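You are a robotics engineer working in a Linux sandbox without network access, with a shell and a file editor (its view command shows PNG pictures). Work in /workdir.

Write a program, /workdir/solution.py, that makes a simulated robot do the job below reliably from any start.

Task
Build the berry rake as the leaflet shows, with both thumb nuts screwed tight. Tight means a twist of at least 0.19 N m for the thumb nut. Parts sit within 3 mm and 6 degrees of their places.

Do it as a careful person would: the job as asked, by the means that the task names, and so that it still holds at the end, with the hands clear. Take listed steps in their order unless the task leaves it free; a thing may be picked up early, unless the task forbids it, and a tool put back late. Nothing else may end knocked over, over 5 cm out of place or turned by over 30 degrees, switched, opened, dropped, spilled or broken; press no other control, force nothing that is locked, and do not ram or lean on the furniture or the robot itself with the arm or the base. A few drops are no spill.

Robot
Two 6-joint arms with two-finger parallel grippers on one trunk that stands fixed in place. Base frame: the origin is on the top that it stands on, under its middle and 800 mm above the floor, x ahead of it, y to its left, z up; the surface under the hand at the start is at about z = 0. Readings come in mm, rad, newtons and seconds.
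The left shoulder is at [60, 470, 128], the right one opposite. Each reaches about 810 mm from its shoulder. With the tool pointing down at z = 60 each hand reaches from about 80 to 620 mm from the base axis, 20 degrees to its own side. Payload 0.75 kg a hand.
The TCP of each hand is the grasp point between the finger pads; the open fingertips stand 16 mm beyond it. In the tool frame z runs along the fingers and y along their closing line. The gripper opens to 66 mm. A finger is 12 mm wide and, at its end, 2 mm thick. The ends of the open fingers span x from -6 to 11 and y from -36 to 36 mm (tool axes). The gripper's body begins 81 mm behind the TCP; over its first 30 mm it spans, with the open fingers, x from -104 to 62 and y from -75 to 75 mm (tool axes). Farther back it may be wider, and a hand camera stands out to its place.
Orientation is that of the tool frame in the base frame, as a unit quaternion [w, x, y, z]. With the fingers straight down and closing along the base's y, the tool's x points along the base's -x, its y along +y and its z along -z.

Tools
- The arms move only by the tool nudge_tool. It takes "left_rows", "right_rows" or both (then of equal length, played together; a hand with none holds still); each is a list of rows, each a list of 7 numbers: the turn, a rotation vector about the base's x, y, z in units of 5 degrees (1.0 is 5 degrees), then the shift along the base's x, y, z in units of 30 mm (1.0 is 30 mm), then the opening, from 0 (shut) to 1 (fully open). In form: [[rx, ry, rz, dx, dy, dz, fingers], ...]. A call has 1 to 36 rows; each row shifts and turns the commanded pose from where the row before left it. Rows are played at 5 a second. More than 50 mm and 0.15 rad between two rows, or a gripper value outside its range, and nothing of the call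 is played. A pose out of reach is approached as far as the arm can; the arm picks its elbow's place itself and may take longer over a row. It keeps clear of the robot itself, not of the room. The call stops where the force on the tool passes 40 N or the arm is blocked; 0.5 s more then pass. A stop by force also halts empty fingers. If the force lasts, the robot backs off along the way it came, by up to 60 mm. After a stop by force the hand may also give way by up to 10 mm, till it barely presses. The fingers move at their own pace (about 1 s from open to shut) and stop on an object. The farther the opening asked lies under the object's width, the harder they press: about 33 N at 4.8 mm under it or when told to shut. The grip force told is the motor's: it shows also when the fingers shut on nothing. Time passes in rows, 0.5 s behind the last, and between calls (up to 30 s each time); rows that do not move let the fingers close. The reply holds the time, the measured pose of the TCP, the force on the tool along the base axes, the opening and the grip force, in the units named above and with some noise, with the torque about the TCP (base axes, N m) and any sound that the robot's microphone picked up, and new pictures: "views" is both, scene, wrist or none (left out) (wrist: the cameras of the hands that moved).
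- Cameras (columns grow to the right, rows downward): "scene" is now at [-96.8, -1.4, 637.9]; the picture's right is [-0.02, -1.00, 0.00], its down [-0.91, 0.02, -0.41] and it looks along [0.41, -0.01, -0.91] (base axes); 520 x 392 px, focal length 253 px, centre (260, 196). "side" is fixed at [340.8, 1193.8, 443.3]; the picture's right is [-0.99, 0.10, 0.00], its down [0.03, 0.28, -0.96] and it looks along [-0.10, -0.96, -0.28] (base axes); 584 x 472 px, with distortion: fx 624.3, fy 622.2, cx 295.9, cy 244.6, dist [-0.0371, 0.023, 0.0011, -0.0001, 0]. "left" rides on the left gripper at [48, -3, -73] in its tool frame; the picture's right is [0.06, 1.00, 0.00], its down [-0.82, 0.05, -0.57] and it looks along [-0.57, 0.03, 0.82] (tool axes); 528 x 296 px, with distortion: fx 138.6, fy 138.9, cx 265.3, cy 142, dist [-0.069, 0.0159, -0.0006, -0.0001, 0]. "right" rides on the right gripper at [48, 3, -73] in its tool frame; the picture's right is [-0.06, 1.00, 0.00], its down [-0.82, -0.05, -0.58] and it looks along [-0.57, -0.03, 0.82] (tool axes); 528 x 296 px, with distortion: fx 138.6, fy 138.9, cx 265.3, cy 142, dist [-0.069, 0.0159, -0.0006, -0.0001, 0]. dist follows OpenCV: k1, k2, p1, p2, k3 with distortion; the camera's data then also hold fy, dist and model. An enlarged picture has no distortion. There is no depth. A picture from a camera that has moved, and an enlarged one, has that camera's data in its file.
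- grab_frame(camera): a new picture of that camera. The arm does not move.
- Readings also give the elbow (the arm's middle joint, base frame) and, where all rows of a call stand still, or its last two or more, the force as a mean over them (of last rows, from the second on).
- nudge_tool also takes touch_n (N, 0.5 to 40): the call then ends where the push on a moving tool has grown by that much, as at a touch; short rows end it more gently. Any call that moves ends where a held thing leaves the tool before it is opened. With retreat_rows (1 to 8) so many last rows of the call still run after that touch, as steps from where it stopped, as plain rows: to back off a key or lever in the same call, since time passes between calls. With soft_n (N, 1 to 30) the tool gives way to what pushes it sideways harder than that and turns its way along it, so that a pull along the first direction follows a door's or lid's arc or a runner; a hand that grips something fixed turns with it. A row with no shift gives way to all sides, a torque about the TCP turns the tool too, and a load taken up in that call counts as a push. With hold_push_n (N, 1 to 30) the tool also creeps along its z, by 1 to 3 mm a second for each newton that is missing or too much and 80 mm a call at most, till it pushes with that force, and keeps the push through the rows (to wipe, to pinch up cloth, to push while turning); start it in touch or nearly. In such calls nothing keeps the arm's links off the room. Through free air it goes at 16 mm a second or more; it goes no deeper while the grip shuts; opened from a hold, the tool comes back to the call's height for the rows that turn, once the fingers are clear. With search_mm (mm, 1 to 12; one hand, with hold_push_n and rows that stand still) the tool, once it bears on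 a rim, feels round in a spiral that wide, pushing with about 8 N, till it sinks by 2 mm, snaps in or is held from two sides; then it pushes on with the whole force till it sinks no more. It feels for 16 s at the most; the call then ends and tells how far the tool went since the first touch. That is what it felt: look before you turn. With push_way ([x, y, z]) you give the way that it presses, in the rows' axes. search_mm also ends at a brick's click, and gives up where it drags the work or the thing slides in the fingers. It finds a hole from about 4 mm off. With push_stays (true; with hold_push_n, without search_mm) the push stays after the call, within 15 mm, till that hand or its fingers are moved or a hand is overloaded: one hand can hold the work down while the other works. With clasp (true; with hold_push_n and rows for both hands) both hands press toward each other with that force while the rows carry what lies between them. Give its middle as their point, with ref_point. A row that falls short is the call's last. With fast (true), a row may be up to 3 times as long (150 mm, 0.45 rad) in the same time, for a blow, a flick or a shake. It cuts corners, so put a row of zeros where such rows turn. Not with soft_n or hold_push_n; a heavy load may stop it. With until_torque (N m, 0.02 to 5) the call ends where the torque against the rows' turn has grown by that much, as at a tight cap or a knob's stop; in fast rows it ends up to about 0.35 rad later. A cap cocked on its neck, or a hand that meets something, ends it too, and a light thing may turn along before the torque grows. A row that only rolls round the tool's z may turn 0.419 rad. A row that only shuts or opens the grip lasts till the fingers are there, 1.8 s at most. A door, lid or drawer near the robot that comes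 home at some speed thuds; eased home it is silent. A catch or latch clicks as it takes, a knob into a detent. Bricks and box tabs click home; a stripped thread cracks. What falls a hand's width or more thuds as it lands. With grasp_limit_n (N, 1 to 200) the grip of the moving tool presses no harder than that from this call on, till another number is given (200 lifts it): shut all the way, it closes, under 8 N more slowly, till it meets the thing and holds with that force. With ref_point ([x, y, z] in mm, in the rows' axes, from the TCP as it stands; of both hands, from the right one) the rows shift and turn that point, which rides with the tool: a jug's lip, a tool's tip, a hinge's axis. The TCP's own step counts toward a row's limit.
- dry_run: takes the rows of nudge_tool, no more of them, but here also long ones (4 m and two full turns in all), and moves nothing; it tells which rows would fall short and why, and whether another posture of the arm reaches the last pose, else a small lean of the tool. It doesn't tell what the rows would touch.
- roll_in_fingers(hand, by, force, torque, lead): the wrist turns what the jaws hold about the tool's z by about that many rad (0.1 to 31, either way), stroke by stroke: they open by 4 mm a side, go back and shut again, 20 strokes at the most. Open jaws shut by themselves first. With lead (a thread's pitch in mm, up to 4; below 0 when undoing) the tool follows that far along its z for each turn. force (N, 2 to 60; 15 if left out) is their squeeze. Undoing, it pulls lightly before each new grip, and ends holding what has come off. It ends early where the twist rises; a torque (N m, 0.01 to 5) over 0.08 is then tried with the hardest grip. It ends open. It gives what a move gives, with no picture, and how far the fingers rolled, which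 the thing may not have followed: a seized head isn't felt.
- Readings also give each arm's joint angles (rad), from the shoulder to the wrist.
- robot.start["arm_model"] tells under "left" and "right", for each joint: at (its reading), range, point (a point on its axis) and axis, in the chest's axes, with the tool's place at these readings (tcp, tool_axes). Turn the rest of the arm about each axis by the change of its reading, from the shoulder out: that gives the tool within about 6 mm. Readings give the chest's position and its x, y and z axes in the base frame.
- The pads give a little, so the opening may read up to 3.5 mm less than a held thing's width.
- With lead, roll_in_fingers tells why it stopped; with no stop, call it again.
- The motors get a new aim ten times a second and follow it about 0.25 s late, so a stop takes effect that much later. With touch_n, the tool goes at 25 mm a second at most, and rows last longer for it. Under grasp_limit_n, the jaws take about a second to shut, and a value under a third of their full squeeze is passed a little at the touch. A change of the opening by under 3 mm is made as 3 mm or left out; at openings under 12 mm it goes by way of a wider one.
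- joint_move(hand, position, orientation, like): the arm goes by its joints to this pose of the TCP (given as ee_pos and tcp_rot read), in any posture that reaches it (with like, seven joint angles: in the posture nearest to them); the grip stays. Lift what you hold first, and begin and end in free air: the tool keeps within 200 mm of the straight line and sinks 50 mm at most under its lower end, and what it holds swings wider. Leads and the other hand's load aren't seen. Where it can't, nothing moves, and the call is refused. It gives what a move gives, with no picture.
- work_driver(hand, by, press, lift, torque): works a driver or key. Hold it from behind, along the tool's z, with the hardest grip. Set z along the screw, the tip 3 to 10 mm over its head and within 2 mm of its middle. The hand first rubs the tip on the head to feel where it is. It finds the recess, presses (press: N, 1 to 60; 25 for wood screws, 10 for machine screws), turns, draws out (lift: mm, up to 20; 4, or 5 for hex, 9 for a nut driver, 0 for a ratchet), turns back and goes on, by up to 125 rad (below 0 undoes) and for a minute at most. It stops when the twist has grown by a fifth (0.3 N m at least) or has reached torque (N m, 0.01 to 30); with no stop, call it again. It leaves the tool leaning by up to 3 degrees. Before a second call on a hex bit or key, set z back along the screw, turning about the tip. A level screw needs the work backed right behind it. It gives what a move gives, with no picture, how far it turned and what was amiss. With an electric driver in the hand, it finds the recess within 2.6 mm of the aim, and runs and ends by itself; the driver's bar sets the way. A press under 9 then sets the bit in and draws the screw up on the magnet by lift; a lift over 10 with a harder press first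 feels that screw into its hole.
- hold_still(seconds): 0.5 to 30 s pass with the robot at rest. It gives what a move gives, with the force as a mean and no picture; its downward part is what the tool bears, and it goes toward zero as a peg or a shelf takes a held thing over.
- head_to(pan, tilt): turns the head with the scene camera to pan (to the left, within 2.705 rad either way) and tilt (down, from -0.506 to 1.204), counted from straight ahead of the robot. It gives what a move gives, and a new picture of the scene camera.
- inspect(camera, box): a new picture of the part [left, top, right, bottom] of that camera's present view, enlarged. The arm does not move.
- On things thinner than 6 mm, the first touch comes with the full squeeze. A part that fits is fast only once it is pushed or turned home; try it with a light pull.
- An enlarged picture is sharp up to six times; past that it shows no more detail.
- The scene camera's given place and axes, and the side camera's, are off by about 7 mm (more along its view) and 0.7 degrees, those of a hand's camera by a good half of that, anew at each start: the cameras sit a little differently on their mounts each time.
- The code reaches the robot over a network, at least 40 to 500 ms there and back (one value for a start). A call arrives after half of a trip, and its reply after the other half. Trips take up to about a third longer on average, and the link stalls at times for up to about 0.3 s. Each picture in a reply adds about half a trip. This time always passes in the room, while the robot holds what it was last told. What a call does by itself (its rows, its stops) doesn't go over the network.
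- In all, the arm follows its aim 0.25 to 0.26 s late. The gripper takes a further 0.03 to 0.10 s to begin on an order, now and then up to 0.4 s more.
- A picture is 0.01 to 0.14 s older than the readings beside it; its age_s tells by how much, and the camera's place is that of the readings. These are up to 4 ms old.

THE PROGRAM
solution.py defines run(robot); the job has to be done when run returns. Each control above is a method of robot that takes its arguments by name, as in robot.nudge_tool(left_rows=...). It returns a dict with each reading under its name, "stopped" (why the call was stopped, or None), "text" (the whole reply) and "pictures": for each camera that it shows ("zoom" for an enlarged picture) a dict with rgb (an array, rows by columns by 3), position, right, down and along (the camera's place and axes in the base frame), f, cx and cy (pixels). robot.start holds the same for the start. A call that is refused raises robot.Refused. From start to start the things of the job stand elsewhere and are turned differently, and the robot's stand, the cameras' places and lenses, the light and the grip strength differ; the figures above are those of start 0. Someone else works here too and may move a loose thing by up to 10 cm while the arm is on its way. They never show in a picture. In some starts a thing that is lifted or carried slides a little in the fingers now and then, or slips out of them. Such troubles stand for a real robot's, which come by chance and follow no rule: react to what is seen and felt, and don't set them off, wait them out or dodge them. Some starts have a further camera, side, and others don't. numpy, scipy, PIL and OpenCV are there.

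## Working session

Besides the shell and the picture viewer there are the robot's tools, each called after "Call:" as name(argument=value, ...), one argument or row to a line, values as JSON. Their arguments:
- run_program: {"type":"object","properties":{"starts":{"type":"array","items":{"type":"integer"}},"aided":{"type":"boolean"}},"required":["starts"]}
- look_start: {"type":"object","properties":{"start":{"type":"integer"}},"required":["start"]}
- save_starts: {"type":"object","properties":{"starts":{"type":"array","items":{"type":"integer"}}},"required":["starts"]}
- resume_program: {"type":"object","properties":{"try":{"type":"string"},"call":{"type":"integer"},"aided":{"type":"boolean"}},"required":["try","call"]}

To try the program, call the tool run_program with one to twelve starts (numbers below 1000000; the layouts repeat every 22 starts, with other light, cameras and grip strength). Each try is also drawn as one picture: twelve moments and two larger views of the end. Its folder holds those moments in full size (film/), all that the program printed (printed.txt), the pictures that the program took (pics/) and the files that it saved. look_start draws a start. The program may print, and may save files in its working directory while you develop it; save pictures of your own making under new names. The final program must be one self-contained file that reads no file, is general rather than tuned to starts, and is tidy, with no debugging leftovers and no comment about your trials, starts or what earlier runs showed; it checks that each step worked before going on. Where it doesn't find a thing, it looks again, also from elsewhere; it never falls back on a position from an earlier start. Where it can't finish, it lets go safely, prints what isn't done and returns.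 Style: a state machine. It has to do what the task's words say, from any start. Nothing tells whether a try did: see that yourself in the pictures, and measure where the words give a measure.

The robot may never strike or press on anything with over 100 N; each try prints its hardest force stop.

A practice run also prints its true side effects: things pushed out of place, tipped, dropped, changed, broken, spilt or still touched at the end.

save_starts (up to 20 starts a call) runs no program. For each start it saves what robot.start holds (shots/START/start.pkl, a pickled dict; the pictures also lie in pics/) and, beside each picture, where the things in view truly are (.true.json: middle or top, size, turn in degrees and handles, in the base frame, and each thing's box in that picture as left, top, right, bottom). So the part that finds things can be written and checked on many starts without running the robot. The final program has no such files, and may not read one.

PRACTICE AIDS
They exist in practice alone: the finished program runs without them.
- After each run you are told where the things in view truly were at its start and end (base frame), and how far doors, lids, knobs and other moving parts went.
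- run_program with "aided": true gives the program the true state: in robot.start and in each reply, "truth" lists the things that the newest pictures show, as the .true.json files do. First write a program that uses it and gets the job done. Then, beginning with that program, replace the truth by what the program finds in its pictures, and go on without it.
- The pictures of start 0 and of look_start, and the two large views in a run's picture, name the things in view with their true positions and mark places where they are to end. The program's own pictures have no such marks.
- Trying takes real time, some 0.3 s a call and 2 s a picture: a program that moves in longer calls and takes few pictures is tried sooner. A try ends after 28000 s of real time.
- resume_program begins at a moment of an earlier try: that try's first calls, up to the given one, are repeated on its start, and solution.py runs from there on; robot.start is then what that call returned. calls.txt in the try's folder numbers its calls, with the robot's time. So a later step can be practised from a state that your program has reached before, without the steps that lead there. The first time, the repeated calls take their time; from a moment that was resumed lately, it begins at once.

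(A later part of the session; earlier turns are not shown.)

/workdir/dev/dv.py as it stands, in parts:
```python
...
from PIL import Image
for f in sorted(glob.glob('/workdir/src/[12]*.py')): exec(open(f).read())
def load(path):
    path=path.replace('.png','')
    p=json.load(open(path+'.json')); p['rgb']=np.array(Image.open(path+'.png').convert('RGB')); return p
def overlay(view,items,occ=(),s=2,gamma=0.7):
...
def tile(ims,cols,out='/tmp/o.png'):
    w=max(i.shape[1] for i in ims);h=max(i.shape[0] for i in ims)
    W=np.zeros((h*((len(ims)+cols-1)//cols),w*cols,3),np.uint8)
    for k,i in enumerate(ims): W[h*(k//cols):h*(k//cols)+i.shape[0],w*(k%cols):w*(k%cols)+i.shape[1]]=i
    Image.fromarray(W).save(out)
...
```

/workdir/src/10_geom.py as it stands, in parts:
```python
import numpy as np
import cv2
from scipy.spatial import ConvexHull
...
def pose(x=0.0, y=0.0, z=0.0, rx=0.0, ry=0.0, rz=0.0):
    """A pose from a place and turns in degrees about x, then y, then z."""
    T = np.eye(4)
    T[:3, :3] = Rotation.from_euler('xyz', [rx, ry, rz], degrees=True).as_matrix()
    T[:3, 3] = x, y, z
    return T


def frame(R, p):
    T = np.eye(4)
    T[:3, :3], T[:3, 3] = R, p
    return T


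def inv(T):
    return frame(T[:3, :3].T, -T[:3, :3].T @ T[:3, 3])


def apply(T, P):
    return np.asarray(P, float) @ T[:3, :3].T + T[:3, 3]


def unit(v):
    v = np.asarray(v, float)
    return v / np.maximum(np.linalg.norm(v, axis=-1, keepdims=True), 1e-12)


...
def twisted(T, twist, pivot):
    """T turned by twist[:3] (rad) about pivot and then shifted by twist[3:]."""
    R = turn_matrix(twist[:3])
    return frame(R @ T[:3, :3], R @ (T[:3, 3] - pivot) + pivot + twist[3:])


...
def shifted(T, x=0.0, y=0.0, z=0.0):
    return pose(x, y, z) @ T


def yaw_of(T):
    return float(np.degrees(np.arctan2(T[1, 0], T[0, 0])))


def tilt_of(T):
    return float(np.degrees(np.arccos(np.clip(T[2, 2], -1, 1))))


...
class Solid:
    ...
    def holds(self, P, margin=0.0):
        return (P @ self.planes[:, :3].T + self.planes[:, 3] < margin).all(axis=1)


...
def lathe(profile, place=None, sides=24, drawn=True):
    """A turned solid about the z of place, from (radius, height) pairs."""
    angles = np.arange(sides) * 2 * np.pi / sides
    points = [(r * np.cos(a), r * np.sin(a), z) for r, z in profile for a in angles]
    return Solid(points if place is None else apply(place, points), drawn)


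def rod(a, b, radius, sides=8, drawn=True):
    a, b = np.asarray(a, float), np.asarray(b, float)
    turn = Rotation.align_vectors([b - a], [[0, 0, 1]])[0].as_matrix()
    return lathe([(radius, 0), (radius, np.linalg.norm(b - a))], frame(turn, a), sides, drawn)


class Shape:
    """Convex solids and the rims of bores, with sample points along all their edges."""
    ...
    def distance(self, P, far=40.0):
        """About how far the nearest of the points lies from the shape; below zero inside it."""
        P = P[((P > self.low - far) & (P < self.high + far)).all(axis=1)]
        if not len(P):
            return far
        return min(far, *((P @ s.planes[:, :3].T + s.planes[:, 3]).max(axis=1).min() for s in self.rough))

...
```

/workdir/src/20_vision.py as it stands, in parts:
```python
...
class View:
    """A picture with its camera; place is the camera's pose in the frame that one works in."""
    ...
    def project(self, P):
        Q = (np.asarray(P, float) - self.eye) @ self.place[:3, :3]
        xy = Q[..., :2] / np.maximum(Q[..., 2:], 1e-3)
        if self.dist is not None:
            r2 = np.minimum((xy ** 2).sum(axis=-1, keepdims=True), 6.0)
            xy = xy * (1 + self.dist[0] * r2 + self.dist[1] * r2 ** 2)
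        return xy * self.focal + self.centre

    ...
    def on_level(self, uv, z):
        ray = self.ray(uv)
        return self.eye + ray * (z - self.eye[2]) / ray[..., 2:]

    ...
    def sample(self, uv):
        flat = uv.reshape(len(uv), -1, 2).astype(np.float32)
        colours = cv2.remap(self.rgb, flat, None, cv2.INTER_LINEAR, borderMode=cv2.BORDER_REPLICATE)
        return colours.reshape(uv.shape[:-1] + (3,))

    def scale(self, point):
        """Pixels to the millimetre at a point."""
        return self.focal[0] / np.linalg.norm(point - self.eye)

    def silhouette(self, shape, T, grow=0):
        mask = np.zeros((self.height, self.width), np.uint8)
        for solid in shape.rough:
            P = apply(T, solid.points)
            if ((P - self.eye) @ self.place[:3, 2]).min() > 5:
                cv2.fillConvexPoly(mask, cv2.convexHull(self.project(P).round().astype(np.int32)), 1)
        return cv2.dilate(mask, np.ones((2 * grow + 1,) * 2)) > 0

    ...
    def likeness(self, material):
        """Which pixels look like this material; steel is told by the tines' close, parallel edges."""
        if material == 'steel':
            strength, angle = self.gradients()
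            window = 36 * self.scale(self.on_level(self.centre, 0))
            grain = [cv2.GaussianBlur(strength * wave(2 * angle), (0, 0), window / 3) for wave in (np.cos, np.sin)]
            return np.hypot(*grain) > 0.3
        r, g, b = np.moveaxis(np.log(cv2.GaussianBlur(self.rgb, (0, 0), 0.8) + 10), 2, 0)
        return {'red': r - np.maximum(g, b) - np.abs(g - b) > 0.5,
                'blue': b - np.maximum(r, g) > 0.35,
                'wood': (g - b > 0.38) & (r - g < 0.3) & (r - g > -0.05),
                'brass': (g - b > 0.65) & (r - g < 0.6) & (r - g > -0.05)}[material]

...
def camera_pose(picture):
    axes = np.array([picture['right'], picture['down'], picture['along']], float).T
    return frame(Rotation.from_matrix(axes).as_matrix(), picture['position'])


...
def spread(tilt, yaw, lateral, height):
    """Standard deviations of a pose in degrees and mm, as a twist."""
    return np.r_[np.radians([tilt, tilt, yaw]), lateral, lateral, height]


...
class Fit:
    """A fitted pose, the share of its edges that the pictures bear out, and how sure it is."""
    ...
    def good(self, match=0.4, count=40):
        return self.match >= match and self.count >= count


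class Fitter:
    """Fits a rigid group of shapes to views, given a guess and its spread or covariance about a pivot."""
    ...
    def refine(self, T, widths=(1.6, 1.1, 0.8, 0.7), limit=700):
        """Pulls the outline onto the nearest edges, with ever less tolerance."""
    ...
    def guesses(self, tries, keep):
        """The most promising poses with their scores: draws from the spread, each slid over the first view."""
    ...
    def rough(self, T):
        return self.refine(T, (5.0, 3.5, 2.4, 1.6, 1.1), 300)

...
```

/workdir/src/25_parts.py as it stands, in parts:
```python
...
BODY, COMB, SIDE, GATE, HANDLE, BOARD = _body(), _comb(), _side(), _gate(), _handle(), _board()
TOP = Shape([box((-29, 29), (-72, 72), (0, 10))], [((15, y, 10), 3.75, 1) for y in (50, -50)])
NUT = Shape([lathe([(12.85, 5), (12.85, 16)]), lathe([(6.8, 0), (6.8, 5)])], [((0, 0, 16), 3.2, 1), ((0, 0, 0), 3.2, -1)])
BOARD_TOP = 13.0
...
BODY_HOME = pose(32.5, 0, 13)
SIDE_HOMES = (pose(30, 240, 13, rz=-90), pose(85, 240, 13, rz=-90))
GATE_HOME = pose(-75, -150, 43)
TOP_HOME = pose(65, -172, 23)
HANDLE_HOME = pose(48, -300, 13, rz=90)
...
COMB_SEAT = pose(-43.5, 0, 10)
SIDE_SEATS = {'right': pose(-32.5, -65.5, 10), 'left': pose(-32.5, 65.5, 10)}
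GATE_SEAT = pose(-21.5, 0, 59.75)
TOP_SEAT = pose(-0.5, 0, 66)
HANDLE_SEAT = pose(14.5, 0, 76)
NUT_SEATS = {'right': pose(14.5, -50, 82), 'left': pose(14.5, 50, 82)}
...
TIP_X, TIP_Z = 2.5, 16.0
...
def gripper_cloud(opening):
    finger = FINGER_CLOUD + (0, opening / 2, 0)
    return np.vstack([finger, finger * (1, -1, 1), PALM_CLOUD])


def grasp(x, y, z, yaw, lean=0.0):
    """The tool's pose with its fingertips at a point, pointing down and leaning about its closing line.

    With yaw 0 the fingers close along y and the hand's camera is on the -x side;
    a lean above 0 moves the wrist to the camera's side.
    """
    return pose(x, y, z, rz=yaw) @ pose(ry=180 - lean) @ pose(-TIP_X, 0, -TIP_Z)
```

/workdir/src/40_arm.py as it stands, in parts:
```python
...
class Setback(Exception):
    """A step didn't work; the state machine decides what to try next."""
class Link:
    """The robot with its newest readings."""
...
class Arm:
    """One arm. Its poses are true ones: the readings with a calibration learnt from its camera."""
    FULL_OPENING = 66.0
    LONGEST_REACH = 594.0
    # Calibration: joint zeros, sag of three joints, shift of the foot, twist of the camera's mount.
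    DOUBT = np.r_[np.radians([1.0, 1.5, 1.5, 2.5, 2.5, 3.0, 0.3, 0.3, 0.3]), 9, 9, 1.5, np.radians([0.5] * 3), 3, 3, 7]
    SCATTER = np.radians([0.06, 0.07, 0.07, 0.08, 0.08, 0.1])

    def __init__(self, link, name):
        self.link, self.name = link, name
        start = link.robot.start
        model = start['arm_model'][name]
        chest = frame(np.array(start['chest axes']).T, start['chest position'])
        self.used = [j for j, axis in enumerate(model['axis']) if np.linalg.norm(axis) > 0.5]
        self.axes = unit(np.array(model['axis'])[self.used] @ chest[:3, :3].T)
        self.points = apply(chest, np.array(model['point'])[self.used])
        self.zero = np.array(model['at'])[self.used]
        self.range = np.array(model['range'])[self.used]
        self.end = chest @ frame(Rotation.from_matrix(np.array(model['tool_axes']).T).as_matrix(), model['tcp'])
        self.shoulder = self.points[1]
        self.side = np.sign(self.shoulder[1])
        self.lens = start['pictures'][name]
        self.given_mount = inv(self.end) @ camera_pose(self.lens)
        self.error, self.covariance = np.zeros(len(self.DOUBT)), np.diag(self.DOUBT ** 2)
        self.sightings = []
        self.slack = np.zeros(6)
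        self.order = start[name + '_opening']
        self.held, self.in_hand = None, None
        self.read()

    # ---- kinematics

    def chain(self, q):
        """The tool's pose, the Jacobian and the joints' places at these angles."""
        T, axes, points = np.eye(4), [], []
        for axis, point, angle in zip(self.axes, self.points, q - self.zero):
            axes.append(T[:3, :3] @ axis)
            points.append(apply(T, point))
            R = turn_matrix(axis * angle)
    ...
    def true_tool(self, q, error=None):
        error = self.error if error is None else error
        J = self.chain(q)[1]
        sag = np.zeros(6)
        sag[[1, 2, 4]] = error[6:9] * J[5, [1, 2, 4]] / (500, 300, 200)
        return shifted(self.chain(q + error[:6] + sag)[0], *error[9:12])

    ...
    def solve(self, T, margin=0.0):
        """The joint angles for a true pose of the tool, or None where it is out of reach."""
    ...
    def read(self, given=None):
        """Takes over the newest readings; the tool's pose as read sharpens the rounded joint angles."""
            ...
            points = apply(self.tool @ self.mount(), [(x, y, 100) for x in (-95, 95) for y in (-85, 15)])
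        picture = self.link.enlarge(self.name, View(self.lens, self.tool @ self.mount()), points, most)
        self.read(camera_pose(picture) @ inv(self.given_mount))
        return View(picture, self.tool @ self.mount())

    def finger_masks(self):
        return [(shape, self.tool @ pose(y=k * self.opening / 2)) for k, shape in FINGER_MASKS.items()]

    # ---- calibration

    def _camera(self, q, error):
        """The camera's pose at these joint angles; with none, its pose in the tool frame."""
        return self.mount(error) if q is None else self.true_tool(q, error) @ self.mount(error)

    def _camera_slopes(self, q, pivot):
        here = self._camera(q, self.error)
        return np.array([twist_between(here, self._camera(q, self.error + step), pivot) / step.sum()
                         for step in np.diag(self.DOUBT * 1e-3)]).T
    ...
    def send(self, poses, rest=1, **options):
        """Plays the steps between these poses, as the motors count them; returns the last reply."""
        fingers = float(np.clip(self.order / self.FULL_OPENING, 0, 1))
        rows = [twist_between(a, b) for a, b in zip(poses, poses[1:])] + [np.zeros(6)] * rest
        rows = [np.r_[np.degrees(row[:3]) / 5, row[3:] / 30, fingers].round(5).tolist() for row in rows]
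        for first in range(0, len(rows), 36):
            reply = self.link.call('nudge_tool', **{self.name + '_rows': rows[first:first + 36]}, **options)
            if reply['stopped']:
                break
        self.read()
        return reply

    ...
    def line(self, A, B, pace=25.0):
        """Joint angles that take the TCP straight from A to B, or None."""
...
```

View /tmp/o.png

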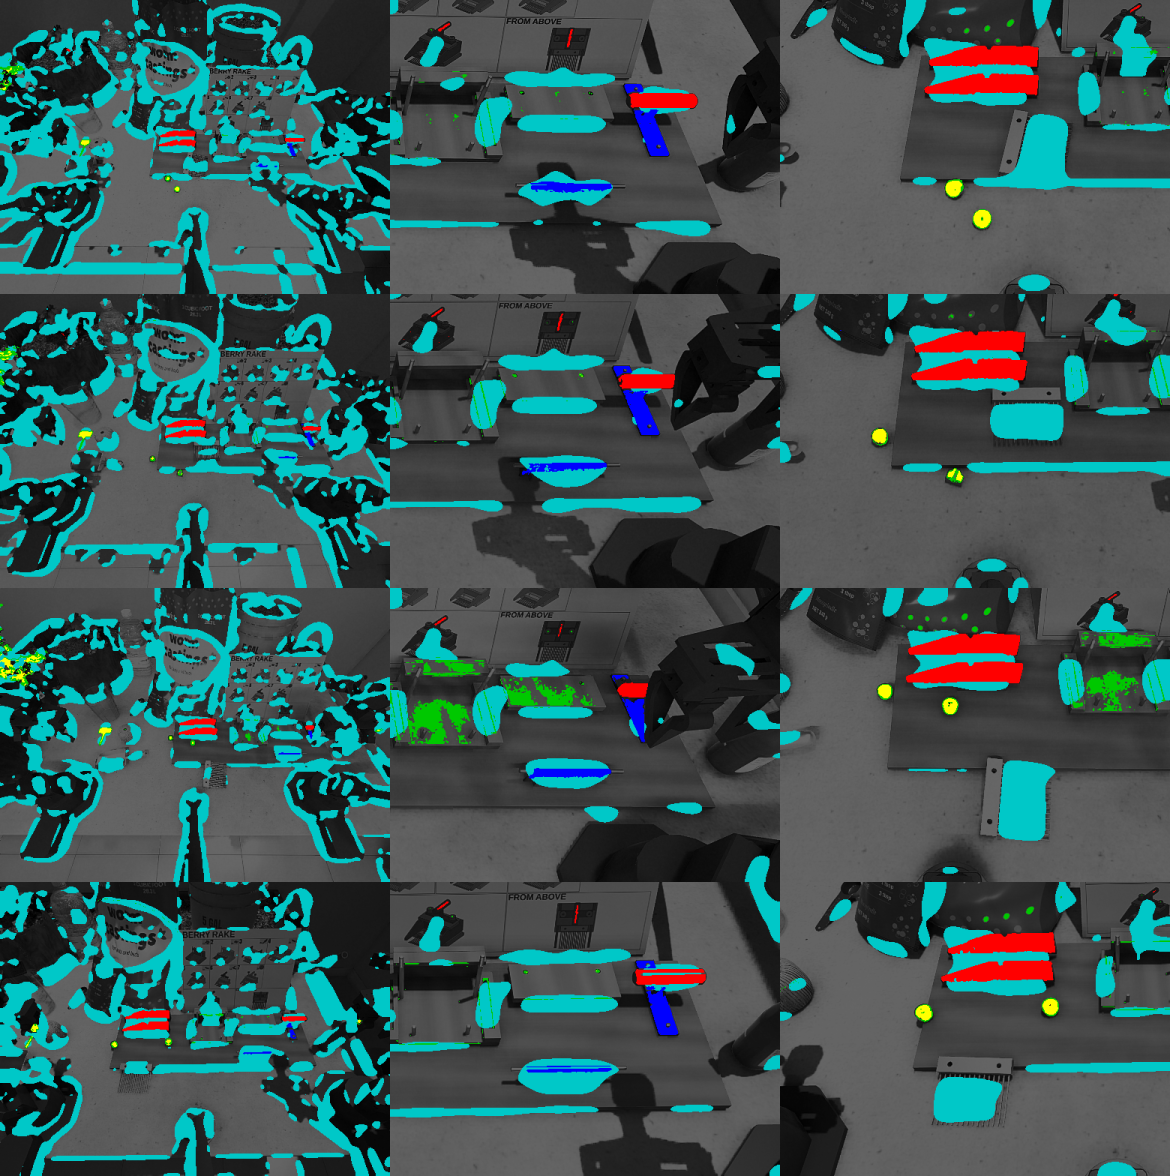

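```bash
cd /workdir && ls shots/0 shots/0/pics && cat > /tmp/a.py <<'E'
exec(open('/workdir/dev/dv.py').read())
for s in range(20):
    st=pickle.load(open(f'/workdir/shots/{s}/start.pkl','rb'))
    yb={0:-55,3:-55,4:-55,6:-55,14:-55,15:-55,2:-105,5:-155,7:-155,8:-155,17:-155,18:-155,9:-205,13:-205}.get(s,-255)
    v=View(st['pictures']['scene'])
    out=[]
    for c,h in (((315,yb,23),20),((363,yb-172,33),15),((250,yb-60,13),20),((120,yb-60,0),20)):
        P=np.array(c)+np.c_[np.random.uniform(-h,h,(200,2)),np.zeros(200)]
        col=v.sample(v.project(P)[None])[0]; l=np.log(col+10)
        out.append('%3d gb%.2f rg%.2f'%(np.median(col[:,1]),np.median(l[:,1]-l[:,2]),np.median(l[:,0]-l[:,1])))
    print(s,round(v.focal[0]),' | '.join(out))
E
python3 /tmp/a.py
```

```text
shots/0:
pics
start.pkl

shots/0/pics:
000_left.json
000_left.png
000_left.true.json
000_right.json
000_right.png
000_right.true.json
000_scene.json
000_scene.png
000_scene.true.json
000_side.json
000_side.png
000_side.true.json
0 253  50 gb0.25 rg0.12 | 177 gb0.39 rg0.18 |  40 gb0.11 rg0.07 | 226 gb0.07 rg0.05
1 196  78 gb0.25 rg0.11 | 175 gb0.23 rg0.07 |  84 gb0.17 rg0.08 | 116 gb0.06 rg0.03
2 208 100 gb0.24 rg0.18 | 135 gb0.37 rg0.24 |  84 gb0.08 rg0.09 | 205 gb0.04 rg0.06
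3 199 151 gb0.34 rg0.14 | 164 gb0.38 rg0.14 | 110 gb0.14 rg0.08 | 214 gb0.04 rg0.01
4 229  78 gb0.23 rg0.09 | 183 gb0.35 rg0.09 |  75 gb0.12 rg0.07 | 225 gb0.03 rg0.01
5 210  74 gb0.20 rg0.08 | 197 gb0.37 rg0.10 | 102 gb0.12 rg0.10 | 246 gb0.01 rg0.00
6 265 182 gb0.35 rg0.10 | 182 gb0.36 rg0.10 | 129 gb0.16 rg0.10 | 220 gb0.03 rg-0.00
7 206 130 gb0.32 rg0.15 | 157 gb0.31 rg0.12 | 115 gb0.10 rg0.06 | 227 gb0.00 rg-0.01
8 215  73 gb0.19 rg0.11 | 149 gb0.29 rg0.15 |  80 gb0.07 rg0.06 | 208 gb0.01 rg0.02
9 228 198 gb0.30 rg0.09 |  76 gb0.22 rg0.10 | 151 gb0.16 rg0.11 | 231 gb0.02 rg0.02
10 214  96 gb0.28 rg0.23 | 103 gb0.28 rg0.25 |  95 gb0.14 rg0.16 | 173 gb0.13 rg0.12
11 213 220 gb0.34 rg0.11 | 240 gb0.28 rg0.05 |  89 gb0.07 rg0.08 | 187 gb0.03 rg0.07
12 211 148 gb0.36 rg0.17 | 150 gb0.37 rg0.18 | 125 gb0.15 rg0.09 | 221 gb0.05 rg0.02
13 238  41 gb0.23 rg0.10 | 171 gb0.41 rg0.13 | 123 gb0.18 rg0.13 | 214 gb0.05 rg0.02
14 225  67 gb0.30 rg0.12 | 211 gb0.39 rg0.10 |  53 gb0.12 rg0.07 | 249 gb0.05 rg0.02
15 270  92 gb0.22 rg0.12 | 223 gb0.37 rg0.12 |  81 gb0.10 rg0.09 | 254 gb0.00 rg0.00
16 236 197 gb0.37 rg0.12 | 188 gb0.39 rg0.14 |  70 gb0.08 rg0.07 | 226 gb0.04 rg0.05
17 213 144 gb0.33 rg0.15 | 139 gb0.33 rg0.17 | 117 gb0.12 rg0.09 | 199 gb0.01 rg0.00
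18 224 149 gb0.37 rg0.23 | 150 gb0.37 rg0.25 | 122 gb0.15 rg0.15 | 236 gb0.05 rg0.06
19 218 158 gb0.33 rg0.18 | 151 gb0.34 rg0.20 |  87 gb0.12 rg0.10 | 221 gb0.02 rg0.03
```

```bash
cd /workdir && python3 - <<'E'
p='src/20_vision.py'; s=open(p).read()
s=s.replace('''            return np.hypot(*grain) > 0.3
''','''            patch = cv2.getStructuringElement(cv2.MORPH_ELLIPSE, (int(window) | 1,) * 2)
            return cv2.morphologyEx(np.uint8(np.hypot(*grain) > 0.3), cv2.MORPH_OPEN, patch) > 0
''')
s=s.replace("'wood': (g - b > 0.38) & (r - g < 0.3) & (r - g > -0.05),","'wood': (g - b > 0.24) & (g - b < 0.6) & (r - g < 0.33) & (r - g > -0.05),")
s=s.replace("'brass': (g - b > 0.65) &","'brass': (g - b > 0.55) &")
open(p,'w').write(s)
p='src/10_geom.py'; s=open(p).read()
s=s.replace("import numpy as np\n","from collections import namedtuple\nfrom dataclasses import dataclass\n\nimport numpy as np\n")
open(p,'w').write(s)
E
cat > src/30_kinds.py <<'E'


# ---------------------------------------------------------------- how each sort of part is handled

Pinch = namedtuple('Pinch', 'tool width cost')


def pinches(x, z, width, yaws, leans, cost=0.0, y=0.0):
    """Ways to hold a part, as tool poses in its frame; a leaning fingertip stays as low as an upright one."""
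    return [Pinch(grasp(x, y, z + 4 * abs(np.sin(np.radians(lean))), yaw, lean), width, cost + abs(lean) / 10)
            for yaw in yaws for lean in leans]


def nut_pinches():
    """Across the rim; an upright tool has the nut on its own axis."""
    ways = []
    for yaw in (0, 180):
        for lean in (0, 10, -10, 20, -20, 30, -30, 45, -45, 60, -60, 75, -75, 90, -90, 135, -135, 180):
            tool = pose(z=11, rz=yaw) @ pose(ry=180 - lean) @ pose(z=4 - TIP_Z)
            ways.append(Pinch(tool, 25.5, abs(lean) / 10))
    return ways


@dataclass
class Kind:
    shape: Shape
    material: str
    pinches: list
    marks: list                 # the points that have to meet their counterparts
    entry: float                # height over the seat at which they do
    play: float                 # how far off they may then be
    rests: list                 # the ways it can lie, as turns about x and y
    turns: tuple = (0,)         # turns about z that leave it the same


LEANS = (0, 15, -15, 30, -30, 42, -42)
KINDS = {
    'comb': Kind(COMB, 'steel', pinches(0, 6.5, 21.8, (90, -90), LEANS), [(0, 35, 0), (0, -35, 0)], 18, 0.8, [(0, 0)]),
    'side': Kind(SIDE, 'red', [p for x in (2, -6, -14) for p in pinches(x, 42 + min(x + 6, 0) * 0.45, 8, (0, 180), LEANS, (2 - x) / 4)],
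                 [(-10, 0, 0), (70, 0, 0)], 10, 0.4, [(0, 0), (90, 0), (-90, 0)]),
    'gate': Kind(GATE, 'blue', pinches(0, -3.5, 8.5, (90, -90), LEANS), [(0, 65, 0), (0, -65, 0)], 8, 1.0,
                 [(0, 0), (0, 84)], (0, 180)),
    'top': Kind(TOP, 'wood', pinches(0, 2.5, 58, (90, -90), LEANS), [(15, 50, 0), (15, -50, 0)], 32, 0.7, [(0, 0)]),
    'handle': Kind(HANDLE, 'blue', pinches(0, 42, 22, (0, 180), LEANS), [(0, 50, 0), (0, -50, 0)], 22, 0.8,
                   [(0, 0), (0, 55), (130, 0)], (0, 180)),
    'nut': Kind(NUT, 'brass', nut_pinches(), [(0, 0, 0)], 16, 0.5,
                [(0, 0), (0, 35), (0, 90), (0, 180)], tuple(range(0, 360, 30))),
}


class Part:
    def __init__(self, name, kind):
        self.name, self.kind = name, KINDS[kind]
        self.shape = self.kind.shape
        self.T = None           # where it was last seen
        self.seat = None        # its pose in the body's frame, once it is fitted there

    def middle(self):
        return apply(self.T, self.shape.middle)


class World:
    """The parts board, the rake's body and the parts, in the base frame."""
    MAST = Shape([rod((0, 0, 0), (-45, 0, 640), 32, drawn=False), lathe([(50, 0), (50, 25)], drawn=False)])

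    def __init__(self):
        self.board = self.body = None
        self.parts = {name: Part(name, name.split()[-1])
                      for name in ('comb', 'near side', 'far side', 'gate', 'top', 'handle', 'first nut', 'second nut')}

    def lay_out(self, board):
        """Expects the parts that have a holder in it."""
        self.board, self.body = board, board @ BODY_HOME
        homes = zip(('near side', 'far side', 'gate', 'top', 'handle'), SIDE_HOMES + (GATE_HOME, TOP_HOME, HANDLE_HOME))
        for name, home in homes:
            self.parts[name].T = board @ home

    def move_body(self, T):
        self.body = T
        for part in self.parts.values():
            if part.seat is not None:
                part.T = T @ part.seat

    def rake(self, without=None):
        """The rake as far as it is built, in the body's frame."""
        return [(BODY, np.eye(4))] + [(p.shape, p.seat) for p in self.parts.values() if p.seat is not None and p is not without]

    def standing(self, without=None):
        parts = [(p.shape, p.T) for p in self.parts.values() if p.T is not None and p is not without]
        return [(BOARD, self.board), (BODY, self.body)] + parts

    def level(self, point):
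        """The height of the board or the table under a point."""
        return BOARD_TOP if BOARD.solids[0].holds(apply(inv(self.board), [(point[0], point[1], 5)]))[0] else 0.0

    def in_workspace(self, point):
        x, y, _ = apply(inv(self.board), point)
        return -280 < x < 150 and -400 < y < 520

    def clearance(self, cloud, without=None, far=30.0):
        """How far the points keep from all that stands here, and from the clutter behind and beside the board."""
        x, y, z = apply(inv(self.board), cloud).T
        clutter = min((127 + 0.6 * z - x).min() / 1.17, np.maximum(y + 385, z - 240).min(), np.maximum(520 - y, z - 120).min())
        things = self.standing(without) + [(self.MAST, np.eye(4))]
        return min(z.min(), clutter, *(shape.distance(apply(inv(T), cloud), far) for shape, T in things))
E
cat > src/50_head.py <<'E'


# ---------------------------------------------------------------- finding things

def resting(shape, turn, middle, level):
    """The shape turned so, with its middle over a point and its lowest corner on the level."""
    T = turn.copy()
    T[:2, 3] = middle[:2] - apply(turn, shape.middle)[:2]
    T[2, 3] = level - apply(turn, shape.cloud)[:, 2].min()
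    return T


def patches(view, part, world):
    """The middles of the picture's patches that could be this part, the likeliest first."""
    mask = view.likeness(part.kind.material)
    for shape, T in world.standing(part):
        if shape is not BOARD:
            mask &= ~view.silhouette(shape, T, 2)
    mask = cv2.morphologyEx(np.uint8(mask), cv2.MORPH_CLOSE, np.ones((5, 5)))
    _, _, stats, middles = cv2.connectedComponentsWithStats(mask)
    usual = {'steel': 5000, 'red': 5000, 'blue': 2500, 'wood': 8000, 'brass': 550}[part.kind.material]
    found = []
    for area, uv in zip(stats[1:, cv2.CC_STAT_AREA], middles[1:]):
        point = view.on_level(uv, 18.0)
        oddness = abs(np.log(area / view.scale(point) ** 2 / usual))
        if oddness < 1.9 and world.in_workspace(point):
            found.append((oddness, point))
    return sorted(found, key=lambda f: f[0])


def borne_out(view, part, fit, occluders=()):
    """Whether the fitted outline follows the picture's edges and holds the part's colour."""
    if not fit.good(0.42, 20):
        return False
    inside = view.silhouette(part.shape, fit.T)
    for shape, T in occluders:
        if shape is not BOARD:
            inside &= ~view.silhouette(shape, T)
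    return part.kind.material == 'steel' or not inside.any() or view.likeness(part.kind.material)[inside].mean() > 0.15


def identify(view, part, point, world):
    """Fits a part that lies near the point in any of the ways that it can lie."""
    shape, others = part.shape, world.standing(part)[1:]
    uv, chances = view.project(point), []
    for rx, ry in part.kind.rests:
        for yaw in range(0, 360 if shape is not NUT or ry % 180 else 1, 20 if shape is not NUT else 30):
            turn = pose(rx=rx, ry=ry, rz=yaw)
            level = world.level(point)
            middle = view.on_level(uv, apply(resting(shape, turn, point, level), shape.middle)[2])
            size = np.linalg.norm(shape.high - shape.low)
            fitter = Fitter([view], shape, resting(shape, turn, middle, level), spread(9, 9, size / 10, 5), others, middle)
            chances += [(score, T, fitter) for score, T in fitter.guesses(10, 1)]
    fits = [(fitter.rough(T), fitter) for _, T, fitter in sorted(chances, key=lambda c: -c[0])[:14]]
    if not fits:
        return Fit(None)
    fits = [fitter.refine(fit.T) for fit, fitter in sorted(fits, key=lambda f: -f[0].merit)[:4]]
    return max(fits, key=lambda fit: fit.merit)


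class Head:
    """The scene camera; once the board is found, its place is corrected against the board."""
    GAZES = ((0.0, 1.0), (-0.4, 1.0), (0.4, 1.0), (0.0, 0.75))

    def __init__(self, link, world):
        self.link, self.world = link, world
        self.correction, self.whole = np.eye(4), None

    def turn(self, pan, tilt):
        picture = self.link.call('head_to', pan=pan, tilt=tilt)['pictures']['scene']
        self.whole = View(picture, camera_pose(picture) @ self.correction)

    def view(self, points):
        picture = self.link.enlarge('scene', self.whole, points)
        return View(picture, camera_pose(picture) @ self.correction)

    def board_views(self, board):
        """Two enlarged pictures that cover the board and the table in front of it."""
        return [self.view(apply(board, [(x, y, z) for x in (-230, 125) for y in ys for z in (0, 50)]))
                for ys in ((-20, 480), (-390, 100))]

    def guess_board(self):
        """Slides the colours of the parts in their holders over the picture."""
        along = np.linspace(-1, 1, 9)[:, None]
        spots = [('red', apply(home, along * (45, 0, 0) + (35, 0, 40))) for home in SIDE_HOMES]
        spots += [('red', apply(HANDLE_HOME, along * (40, 0, 0) + (0, 0, 50))), ('blue', apply(HANDLE_HOME, along * (0, 55, 0))),
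                  ('blue', apply(GATE_HOME, along * (0, 45, 0))), ('wood', apply(TOP_HOME, along * (0, 60, 0) + (0, 0, 10))),
                  ('wood', apply(BODY_HOME, along * (0, 45, 0) + (0, 0, 10)))]
        maps = {m: cv2.GaussianBlur(np.float32(self.whole.likeness(m)), (0, 0), 2.0) for m in ('red', 'blue', 'wood')}
        places = np.stack(np.meshgrid(np.arange(150, 480, 6.0), np.arange(-450, 450, 6.0), [0.0]), axis=-1).reshape(-1, 3)
        best = (-1, None)
        for yaw in range(-30, 31, 5):
            score = 0
            for material, points in spots:
                uv = self.whole.project(places[:, None] + apply(pose(rz=yaw), points))
                score = score + np.sqrt(cv2.remap(maps[material], np.float32(uv), None, cv2.INTER_LINEAR).mean(axis=1))
            best = max(best, (score.max(), pose(*places[score.argmax()], rz=yaw)), key=lambda b: b[0])
        return best[1]

    def find_board(self):
        for gaze in self.GAZES:
            self.turn(*gaze)
            guess = self.guess_board()
            self.world.lay_out(guess)
            group = [(shape, inv(guess) @ T) for shape, T in self.world.standing()]
            views = self.board_views(guess)
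            fit = Fitter([self.whole], group, guess, spread(1, 3, 10, 8)).search(100)
            fit = Fitter(views, group, fit.T, spread(1, 1, 4, 10)).search(100)
            if fit.good(0.42, 300):
                eye, seen = self.whole.eye, fit.T[:3, 3]
                board = pose(*(eye + (seen - eye) * eye[2] / (eye[2] - seen[2])), rz=yaw_of(fit.T))
                self.correction = inv(self.whole.place) @ board @ inv(fit.T) @ self.whole.place
                self.whole.place = self.whole.place @ self.correction
                self.world.lay_out(board)
                return
        raise Setback('the parts board is not to be seen')

    def confirm(self, part, T, sigma):
        """The part's pose, if it shows about at T."""
        view = self.view(apply(T, part.shape.middle + 1.3 * (part.shape.corners - part.shape.middle)))
        others = self.world.standing(part)
        fit = Fitter([view], part.shape, T, sigma, others, apply(T, part.shape.middle)).search(30, 3)
        return fit.T if borne_out(view, part, fit) else None

    def search(self, part):
        """The part's pose wherever it lies on or by the board, or None."""
        found = [patch for view in self.board_views(self.world.board) for patch in patches(view, part, self.world)]
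        reach = 0.65 * np.linalg.norm(part.shape.high - part.shape.low)
        for _, point in sorted(found, key=lambda f: f[0])[:5]:
            view = self.view(point + reach * np.array([(1, 1, 0), (1, -1, 0), (-1, 1, 0), (-1, -1, 0)]))
            fit = identify(view, part, point, self.world)
            if borne_out(view, part, fit):
                return fit.T
        return None
E
sed -i 's#src/\[12\]\*.py#src/[1-5]*.py#' dev/dv.py
cat > /tmp/a.py <<'E'
exec(open('/workdir/dev/dv.py').read())
class FL:
    def __init__(s,pics): s.pics=pics; s.n=0
    def call(s,t,**k): return {'pictures':{'scene':s.pics[0]}}
    def enlarge(s,c,whole,points,most=6):
        points=np.array(points)
        if np.ptp(points[:,1])>400:
            s.n+=1; return s.pics[2] if s.n%2 else s.pics[1]
        m=points.mean(axis=0)
        return min(s.pics[3:],key=lambda p:np.linalg.norm(View(p).project(m)-(260,196)))
ims=[]
for s in (5,9,12,6):
    pics,ts=pickle.load(open(f'/workdir/runs/007_start{s}/survey.pkl','rb'))
    w=World(); h=Head(FL(pics),w); t0=time.time(); h.find_board(); print(s,w.board[:3,3],yaw_of(w.board),time.time()-t0)
    for n in ('comb','first nut','second nut'):
        p=w.parts[n]; t0=time.time(); p.T=h.search(p)
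        if p.T is None: print(n,'none'); continue
        print('  ',n,p.middle(),round(yaw_of(p.T)),round(tilt_of(p.T)),round(time.time()-t0,1))
        v=h.view([p.middle()]); ims.append(overlay(v,[(p.shape,p.T)],s=1)[46:346,110:410])
    print([(t['centre'],t['yaw'],t.get('tilt')) for t in ts if t['name'] in('thumb nut','steel comb')])
tile(ims,6)
E
python3 /tmp/a.py
```

```text
5 [ 285.84 -155.87    0.  ] -0.26378796622126705 1.3062427043914795
   comb [224.99  -4.25  19.07] 79 1 1.1
   first nut [116.96  72.05   7.73] 0 1 0.4
   second nut [162.84 113.99  10.54] 149 40 0.4
[([236.0, -4.0, 20.0], -10.0, 0), ([174.0, 114.0, 11.0], 175.0, 41), ([128.0, 72.0, 8.0], 140.0, 0)]
9 [ 304.83 -200.88    0.  ] 0.5607448599920225 1.335209608078003
   comb [265.96 -51.14  23.62] 1 0 1.1
   first nut [236.75 170.96   6.67] 0 1 0.3
   second nut [173.41  54.43  12.09] 55 91 0.4
[([263.0, -55.0, 20.0], -90.0, 0), ([169.0, 51.0, 13.0], -109.0, 90), ([233.0, 167.0, 8.0], -20.0, 0)]
12 [ 286.22 -251.05    0.  ] -0.19612072494501892 1.3978583812713623
   comb [127.   -84.43  14.68] 83 9 1.1
   first nut [271.89   9.16  19.81] 0 0 0.4
   second nut [306.46 114.53   6.51] 0 0 0.4
[([139.0, -89.0, 14.0], -7.0, 8), ([316.0, 110.0, 8.0], 120.0, 0), ([282.0, 5.0, 21.0], 144.0, 0)]
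6 [281.68 -58.99   0.  ] 0.6556045021529336 1.4009678363800049
   comb [112.17 197.66   4.56] -179 1 1.2
   first nut [260.94  95.09  19.59] 0 0 0.3
   second nut [258.   294.36   9.06] -1 1 0.3
[([150.0, 203.0, 12.0], -92.0, 12), ([271.0, 293.0, 21.0], -51.0, 0), ([278.0, 99.0, 21.0], 29.0, 0)]
```

View /tmp/o.png

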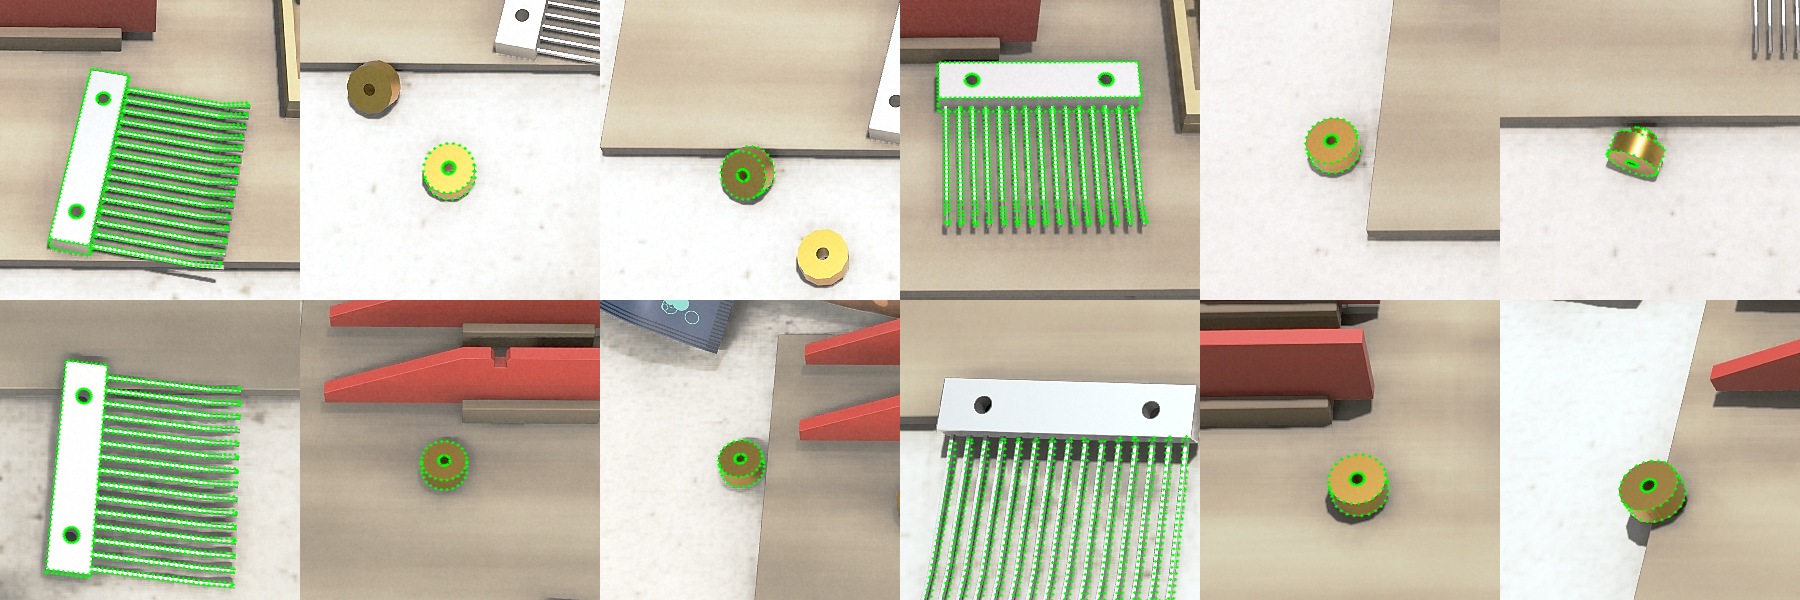

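```bash
cd /workdir && python3 - <<'E'
p='src/50_head.py'; s=open(p).read()
s=s.replace('''                eye, seen = self.whole.eye, fit.T[:3, 3]
                board = pose(*(eye + (seen - eye) * eye[2] / (eye[2] - seen[2])), rz=yaw_of(fit.T))
''','''                levelled = twisted(fit.T, np.r_[np.cross(fit.T[:3, 2], (0, 0, 1)), 0, 0, 0], self.whole.eye)
                along = self.whole.place[:3, 2]
                board = pose(*(levelled[:3, 3] - along * levelled[2, 3] / along[2]), rz=yaw_of(levelled))
''')
s=s.replace('''    if not fits:
        return Fit(None)
    fits = [fitter.refine(fit.T) for fit, fitter in sorted(fits, key=lambda f: -f[0].merit)[:4]]
    return max(fits, key=lambda fit: fit.merit)''','''    fits = [(fit, fitter) for fit, fitter in fits if view.inside(view.project(apply(fit.T, shape.cloud))).mean() > 0.9]
    fits = [fitter.refine(fit.T) for fit, fitter in sorted(fits, key=lambda f: -f[0].merit)[:4]]
    return max(fits, key=lambda fit: fit.merit, default=Fit(None))''')
open(p,'w').write(s)
p='src/40_arm.py'; s=open(p).read()
s=s.replace("LONGEST_REACH = 594.0","LONGEST_REACH = 600.0")
s=s.replace('''        self.held, self.in_hand = None, None
        self.read()
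''','''        self.held, self.in_hand = None, None
        self.calibrated = False
        self.read()
        self.aim = self.chain(self.q)[0]
''')
s=s.replace('''        rows = [np.r_[np.degrees(row[:3]) / 5''','''        for row in rows:
            self.aim = twisted(self.aim, row, self.aim[:3, 3])
        rows = [np.r_[np.degrees(row[:3]) / 5''')
s=s.replace('''        self.read()
        return reply

    def drive''','''        self.read()
        if reply['stopped']:
            self.aim = self.chain(self.q)[0]
        return reply

    def lag(self):
        """How far the commanded pose lies below the pose reached."""
        return self.chain(self.q)[0][2, 3] - self.aim[2, 3]

    def drive''')
s=s.replace('''    # ---- calibration
''','''    def cloud(self, T, opening=None):
        """Points all over the gripper and what it holds, with the tool at T."""
        points = gripper_cloud(max(self.opening, self.order) if opening is None else opening)
        if self.held is not None:
            points = np.vstack([points, apply(self.in_hand, self.held.shape.cloud)])
        return apply(T, points)

    # ---- calibration
''')
open(p,'w').write(s)
E
cat > src/60_plan.py <<'E'


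# ---------------------------------------------------------------- planning

Transfer = namedtuple('Transfer', 'arm pinch goal cost')


def within_reach(arm, T):
    """T, drawn toward the shoulder as far as the arm needs; None if that doesn't help."""
    inward = unit(arm.shoulder[:2] - T[:2, 3])
    for distance in (0, 10, 20, 35, 50, 75, 100, 140, 190):
        nearer = shifted(T, *(inward * distance))
        if arm.solve(nearer) is not None:
            return nearer
    return None


def route(world, arm, goal, room=18.0):
    """The lowest way up, across and down to the goal that keeps clear, as three lists of joint angles."""
    def clear(T):
        return world.clearance(arm.cloud(T), arm.held)

    needs = (min(clear(arm.tool) - 2, room), room, min(clear(goal) - 2, room))
    best = (-np.inf, None)
    for extra in (0, 15, 30, 50, 75, 105, 140, 180, 230):
        height = max(arm.tool[2, 3], goal[2, 3]) + extra
        up, over = (within_reach(arm, shifted(T, z=height - T[2, 3])) for T in (arm.tool, goal))
        legs = [None] if up is None or over is None else [arm.line(None, up), arm.line(up, over, 30), arm.line(over, goal)]
        if all(leg is not None for leg in legs):
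            spare = min(clear(arm.true_tool(q)) - need for leg, need in zip(legs, needs) for q in leg)
            best = max(best, (spare, legs), key=lambda b: b[0])
            if spare >= 0:
                break
    if best[0] < -room / 2:
        raise Setback('no clear way')
    return best[1]


def effort(world, arm, part, T, pinch, lift):
    """What it costs this arm to hold the part at T with this pinch and lift it; None where it can't."""
    tool = T @ pinch.tool
    if tool[2, 2] > -np.cos(np.radians(50)) or abs(tool[2, 1]) > 0.3:
        return None
    q = arm.solve(shifted(tool, z=lift), 1.0)
    if q is None or arm.solve(tool, 1.0) is None:
        return None
    fingers = gripper_cloud(min(pinch.width + 8, arm.FULL_OPENING))
    gap = min(world.clearance(apply(shifted(tool, z=up), fingers), part) for up in (0, 12, 30))
    stretch = np.linalg.norm(apply(tool, (0, 0, -200)) - arm.shoulder)
    return None if gap < 1.5 else max(0, 6 - gap) + max(0, stretch - 550) / 20 + 0.3 * max(0, abs(q[5]) - 2)


def alike(part, T):
    """The poses that can't be told from T; a nut is turned so that its y lies level."""
    if part.shape is NUT and 6 < tilt_of(T) < 174:
        across = unit(np.cross((0, 0, 1), T[:3, 2]))
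        return [frame(np.c_[np.cross(across, T[:3, 2]), across, T[:3, 2]], T[:3, 3])]
    return [T @ pose(rz=turn) for turn in part.kind.turns]


def holds(world, arms, part, T, lift, only=None):
    """For each arm and pinch, the cheapest of the poses like T at which it serves, with its cost."""
    found = {}
    for arm in arms:
        for number, pinch in enumerate(part.kind.pinches):
            if only is None or (arm, number) in only:
                costs = [(effort(world, arm, part, pose_, pinch, lift), pose_) for pose_ in alike(part, T)]
                costs = [c for c in costs if c[0] is not None]
                if costs:
                    found[arm, number] = min(costs, key=lambda c: c[0])
    return found
E
cat > dev/t_plan.py <<'E'
exec(open('/workdir/dev/dv.py').read()); exec(open('/workdir/src/60_plan.py').read())
class R: pass
r=R(); r.start=pickle.load(open('/workdir/shots/0/start.pkl','rb'))
link=Link(r); arms=[Arm(link,n) for n in('right','left')]
for yb in (-55,-105,-155,-205,-255):
    w=World(); w.lay_out(pose(298,yb)); w.parts['comb'].T=pose(290,yb+150,13); w.parts['first nut'].T=pose(250,yb+100,13); w.parts['second nut'].T=pose(200,yb+100,13)
    print('yb',yb)
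    for n,seats in (('comb',[COMB_SEAT]),('near side',SIDE_SEATS.values()),('far side',SIDE_SEATS.values()),('gate',[GATE_SEAT]),('top',[TOP_SEAT]),('handle',[HANDLE_SEAT]),('first nut',NUT_SEATS.values())):
        p=w.parts[n]; t0=time.time(); a=holds(w,arms,p,p.T,25)
        out=[]
        for seat in seats:
            b=holds(w,arms,p,w.body@seat,p.kind.entry+8,a)
            o=sorted((a[k][0]+b[k][0]+p.kind.pinches[k[1]].cost,k[0].name[0],k[1]) for k in b)
            out.append(' '.join('%.1f%s%d'%x for x in o[:3]) or 'NONE')
        print('  ',n,' | '.join(out),' t%.1f'%(time.time()-t0))
        p.seat=list(seats)[0] if n!='far side' else list(seats)[1]; w.move_body(w.body)
E
python3 dev/t_plan.py
```

```text
yb -55
   comb 8.3r5 8.4r13 8.8r3  t0.2
   near side NONE | 0.0l0 0.1l7 1.5l1  t0.6
   far side NONE | 0.0l0 0.1l7 1.5l1  t0.5
   gate 0.0r0 0.0r7 1.5r1  t0.5
   top 3.3r0 3.5r7 5.1r1  t0.1
   handle 0.0r0 0.0r7 1.5r2  t0.3
   first nut 0.7r0 0.7r18 3.1r2 | 1.5l1 1.5l19 1.6l2  t5.9
yb -105
   comb 8.3r13 8.3r5 8.8r3  t0.2
   near side 13.1r32 13.3r38 | 1.7l0 1.8l7 2.1l9  t0.8
   far side NONE | 1.7l0 1.8l7 2.1l9  t0.6
   gate 0.0r0 0.0r7 1.5r1  t0.4
   top 3.3r0 3.5r7 5.1r1  t0.1
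   handle 0.0r0 0.0r7 1.5r2  t0.3
   first nut 0.2r18 0.2r0 1.0r2 | 0.2r18 0.2r0 1.1r2  t5.9
yb -155
   comb 8.3r13 8.3r5 8.8r3  t0.2
   near side 3.6r2 3.8r8 5.5r16 | 3.6r2 3.7r8 4.9l11  t0.7
   far side 12.4r32 12.6r38 | 4.9l11 5.0l3 5.5l13  t0.6
   gate 0.0r0 0.0r7 1.5r1  t0.4
   top 3.3r0 3.4r7 5.1r1  t0.2
   handle 0.0r0 0.0r7 1.5r2  t0.3
   first nut 0.2r18 0.2r0 1.0r2 | 0.2r18 0.2r0 1.0r2  t5.7
yb -205
   comb 8.3r13 8.3r5 8.8r3  t0.2
   near side 2.0r0 2.1r7 2.2r2 | 2.0r0 2.0r7 2.1r8  t0.6
   far side 4.4r2 4.6r8 6.7r16 | 2.9r2 3.1r8 4.8r16  t0.6
   gate 0.0r0 0.0r7 1.5r1  t0.4
   top 3.3r0 3.4r7 5.1r1  t0.1
   handle 0.0r0 0.0r7 1.5r2  t0.3
   first nut 0.2r0 0.2r18 1.0r2 | 0.2r0 0.2r18 1.0r2  t5.3
yb -255
   comb 8.3r13 8.3r5 8.8r3  t0.2
   near side 0.2r7 0.2r0 2.1r2 | 0.1r7 0.2r0 2.1r8  t0.7
   far side 3.2r0 3.4r7 3.6r2 | 1.3r0 1.4r7 2.1r2  t0.7
   gate 0.0r0 0.0r7 1.5r1  t0.4
   top 3.3r0 3.4r7 5.1r1  t0.1
   handle 0.0r0 0.0r7 1.5r2  t0.3
   first nut 0.2r0 0.2r18 1.0r2 | 0.2r0 0.2r18 1.0r2  t4.9
```

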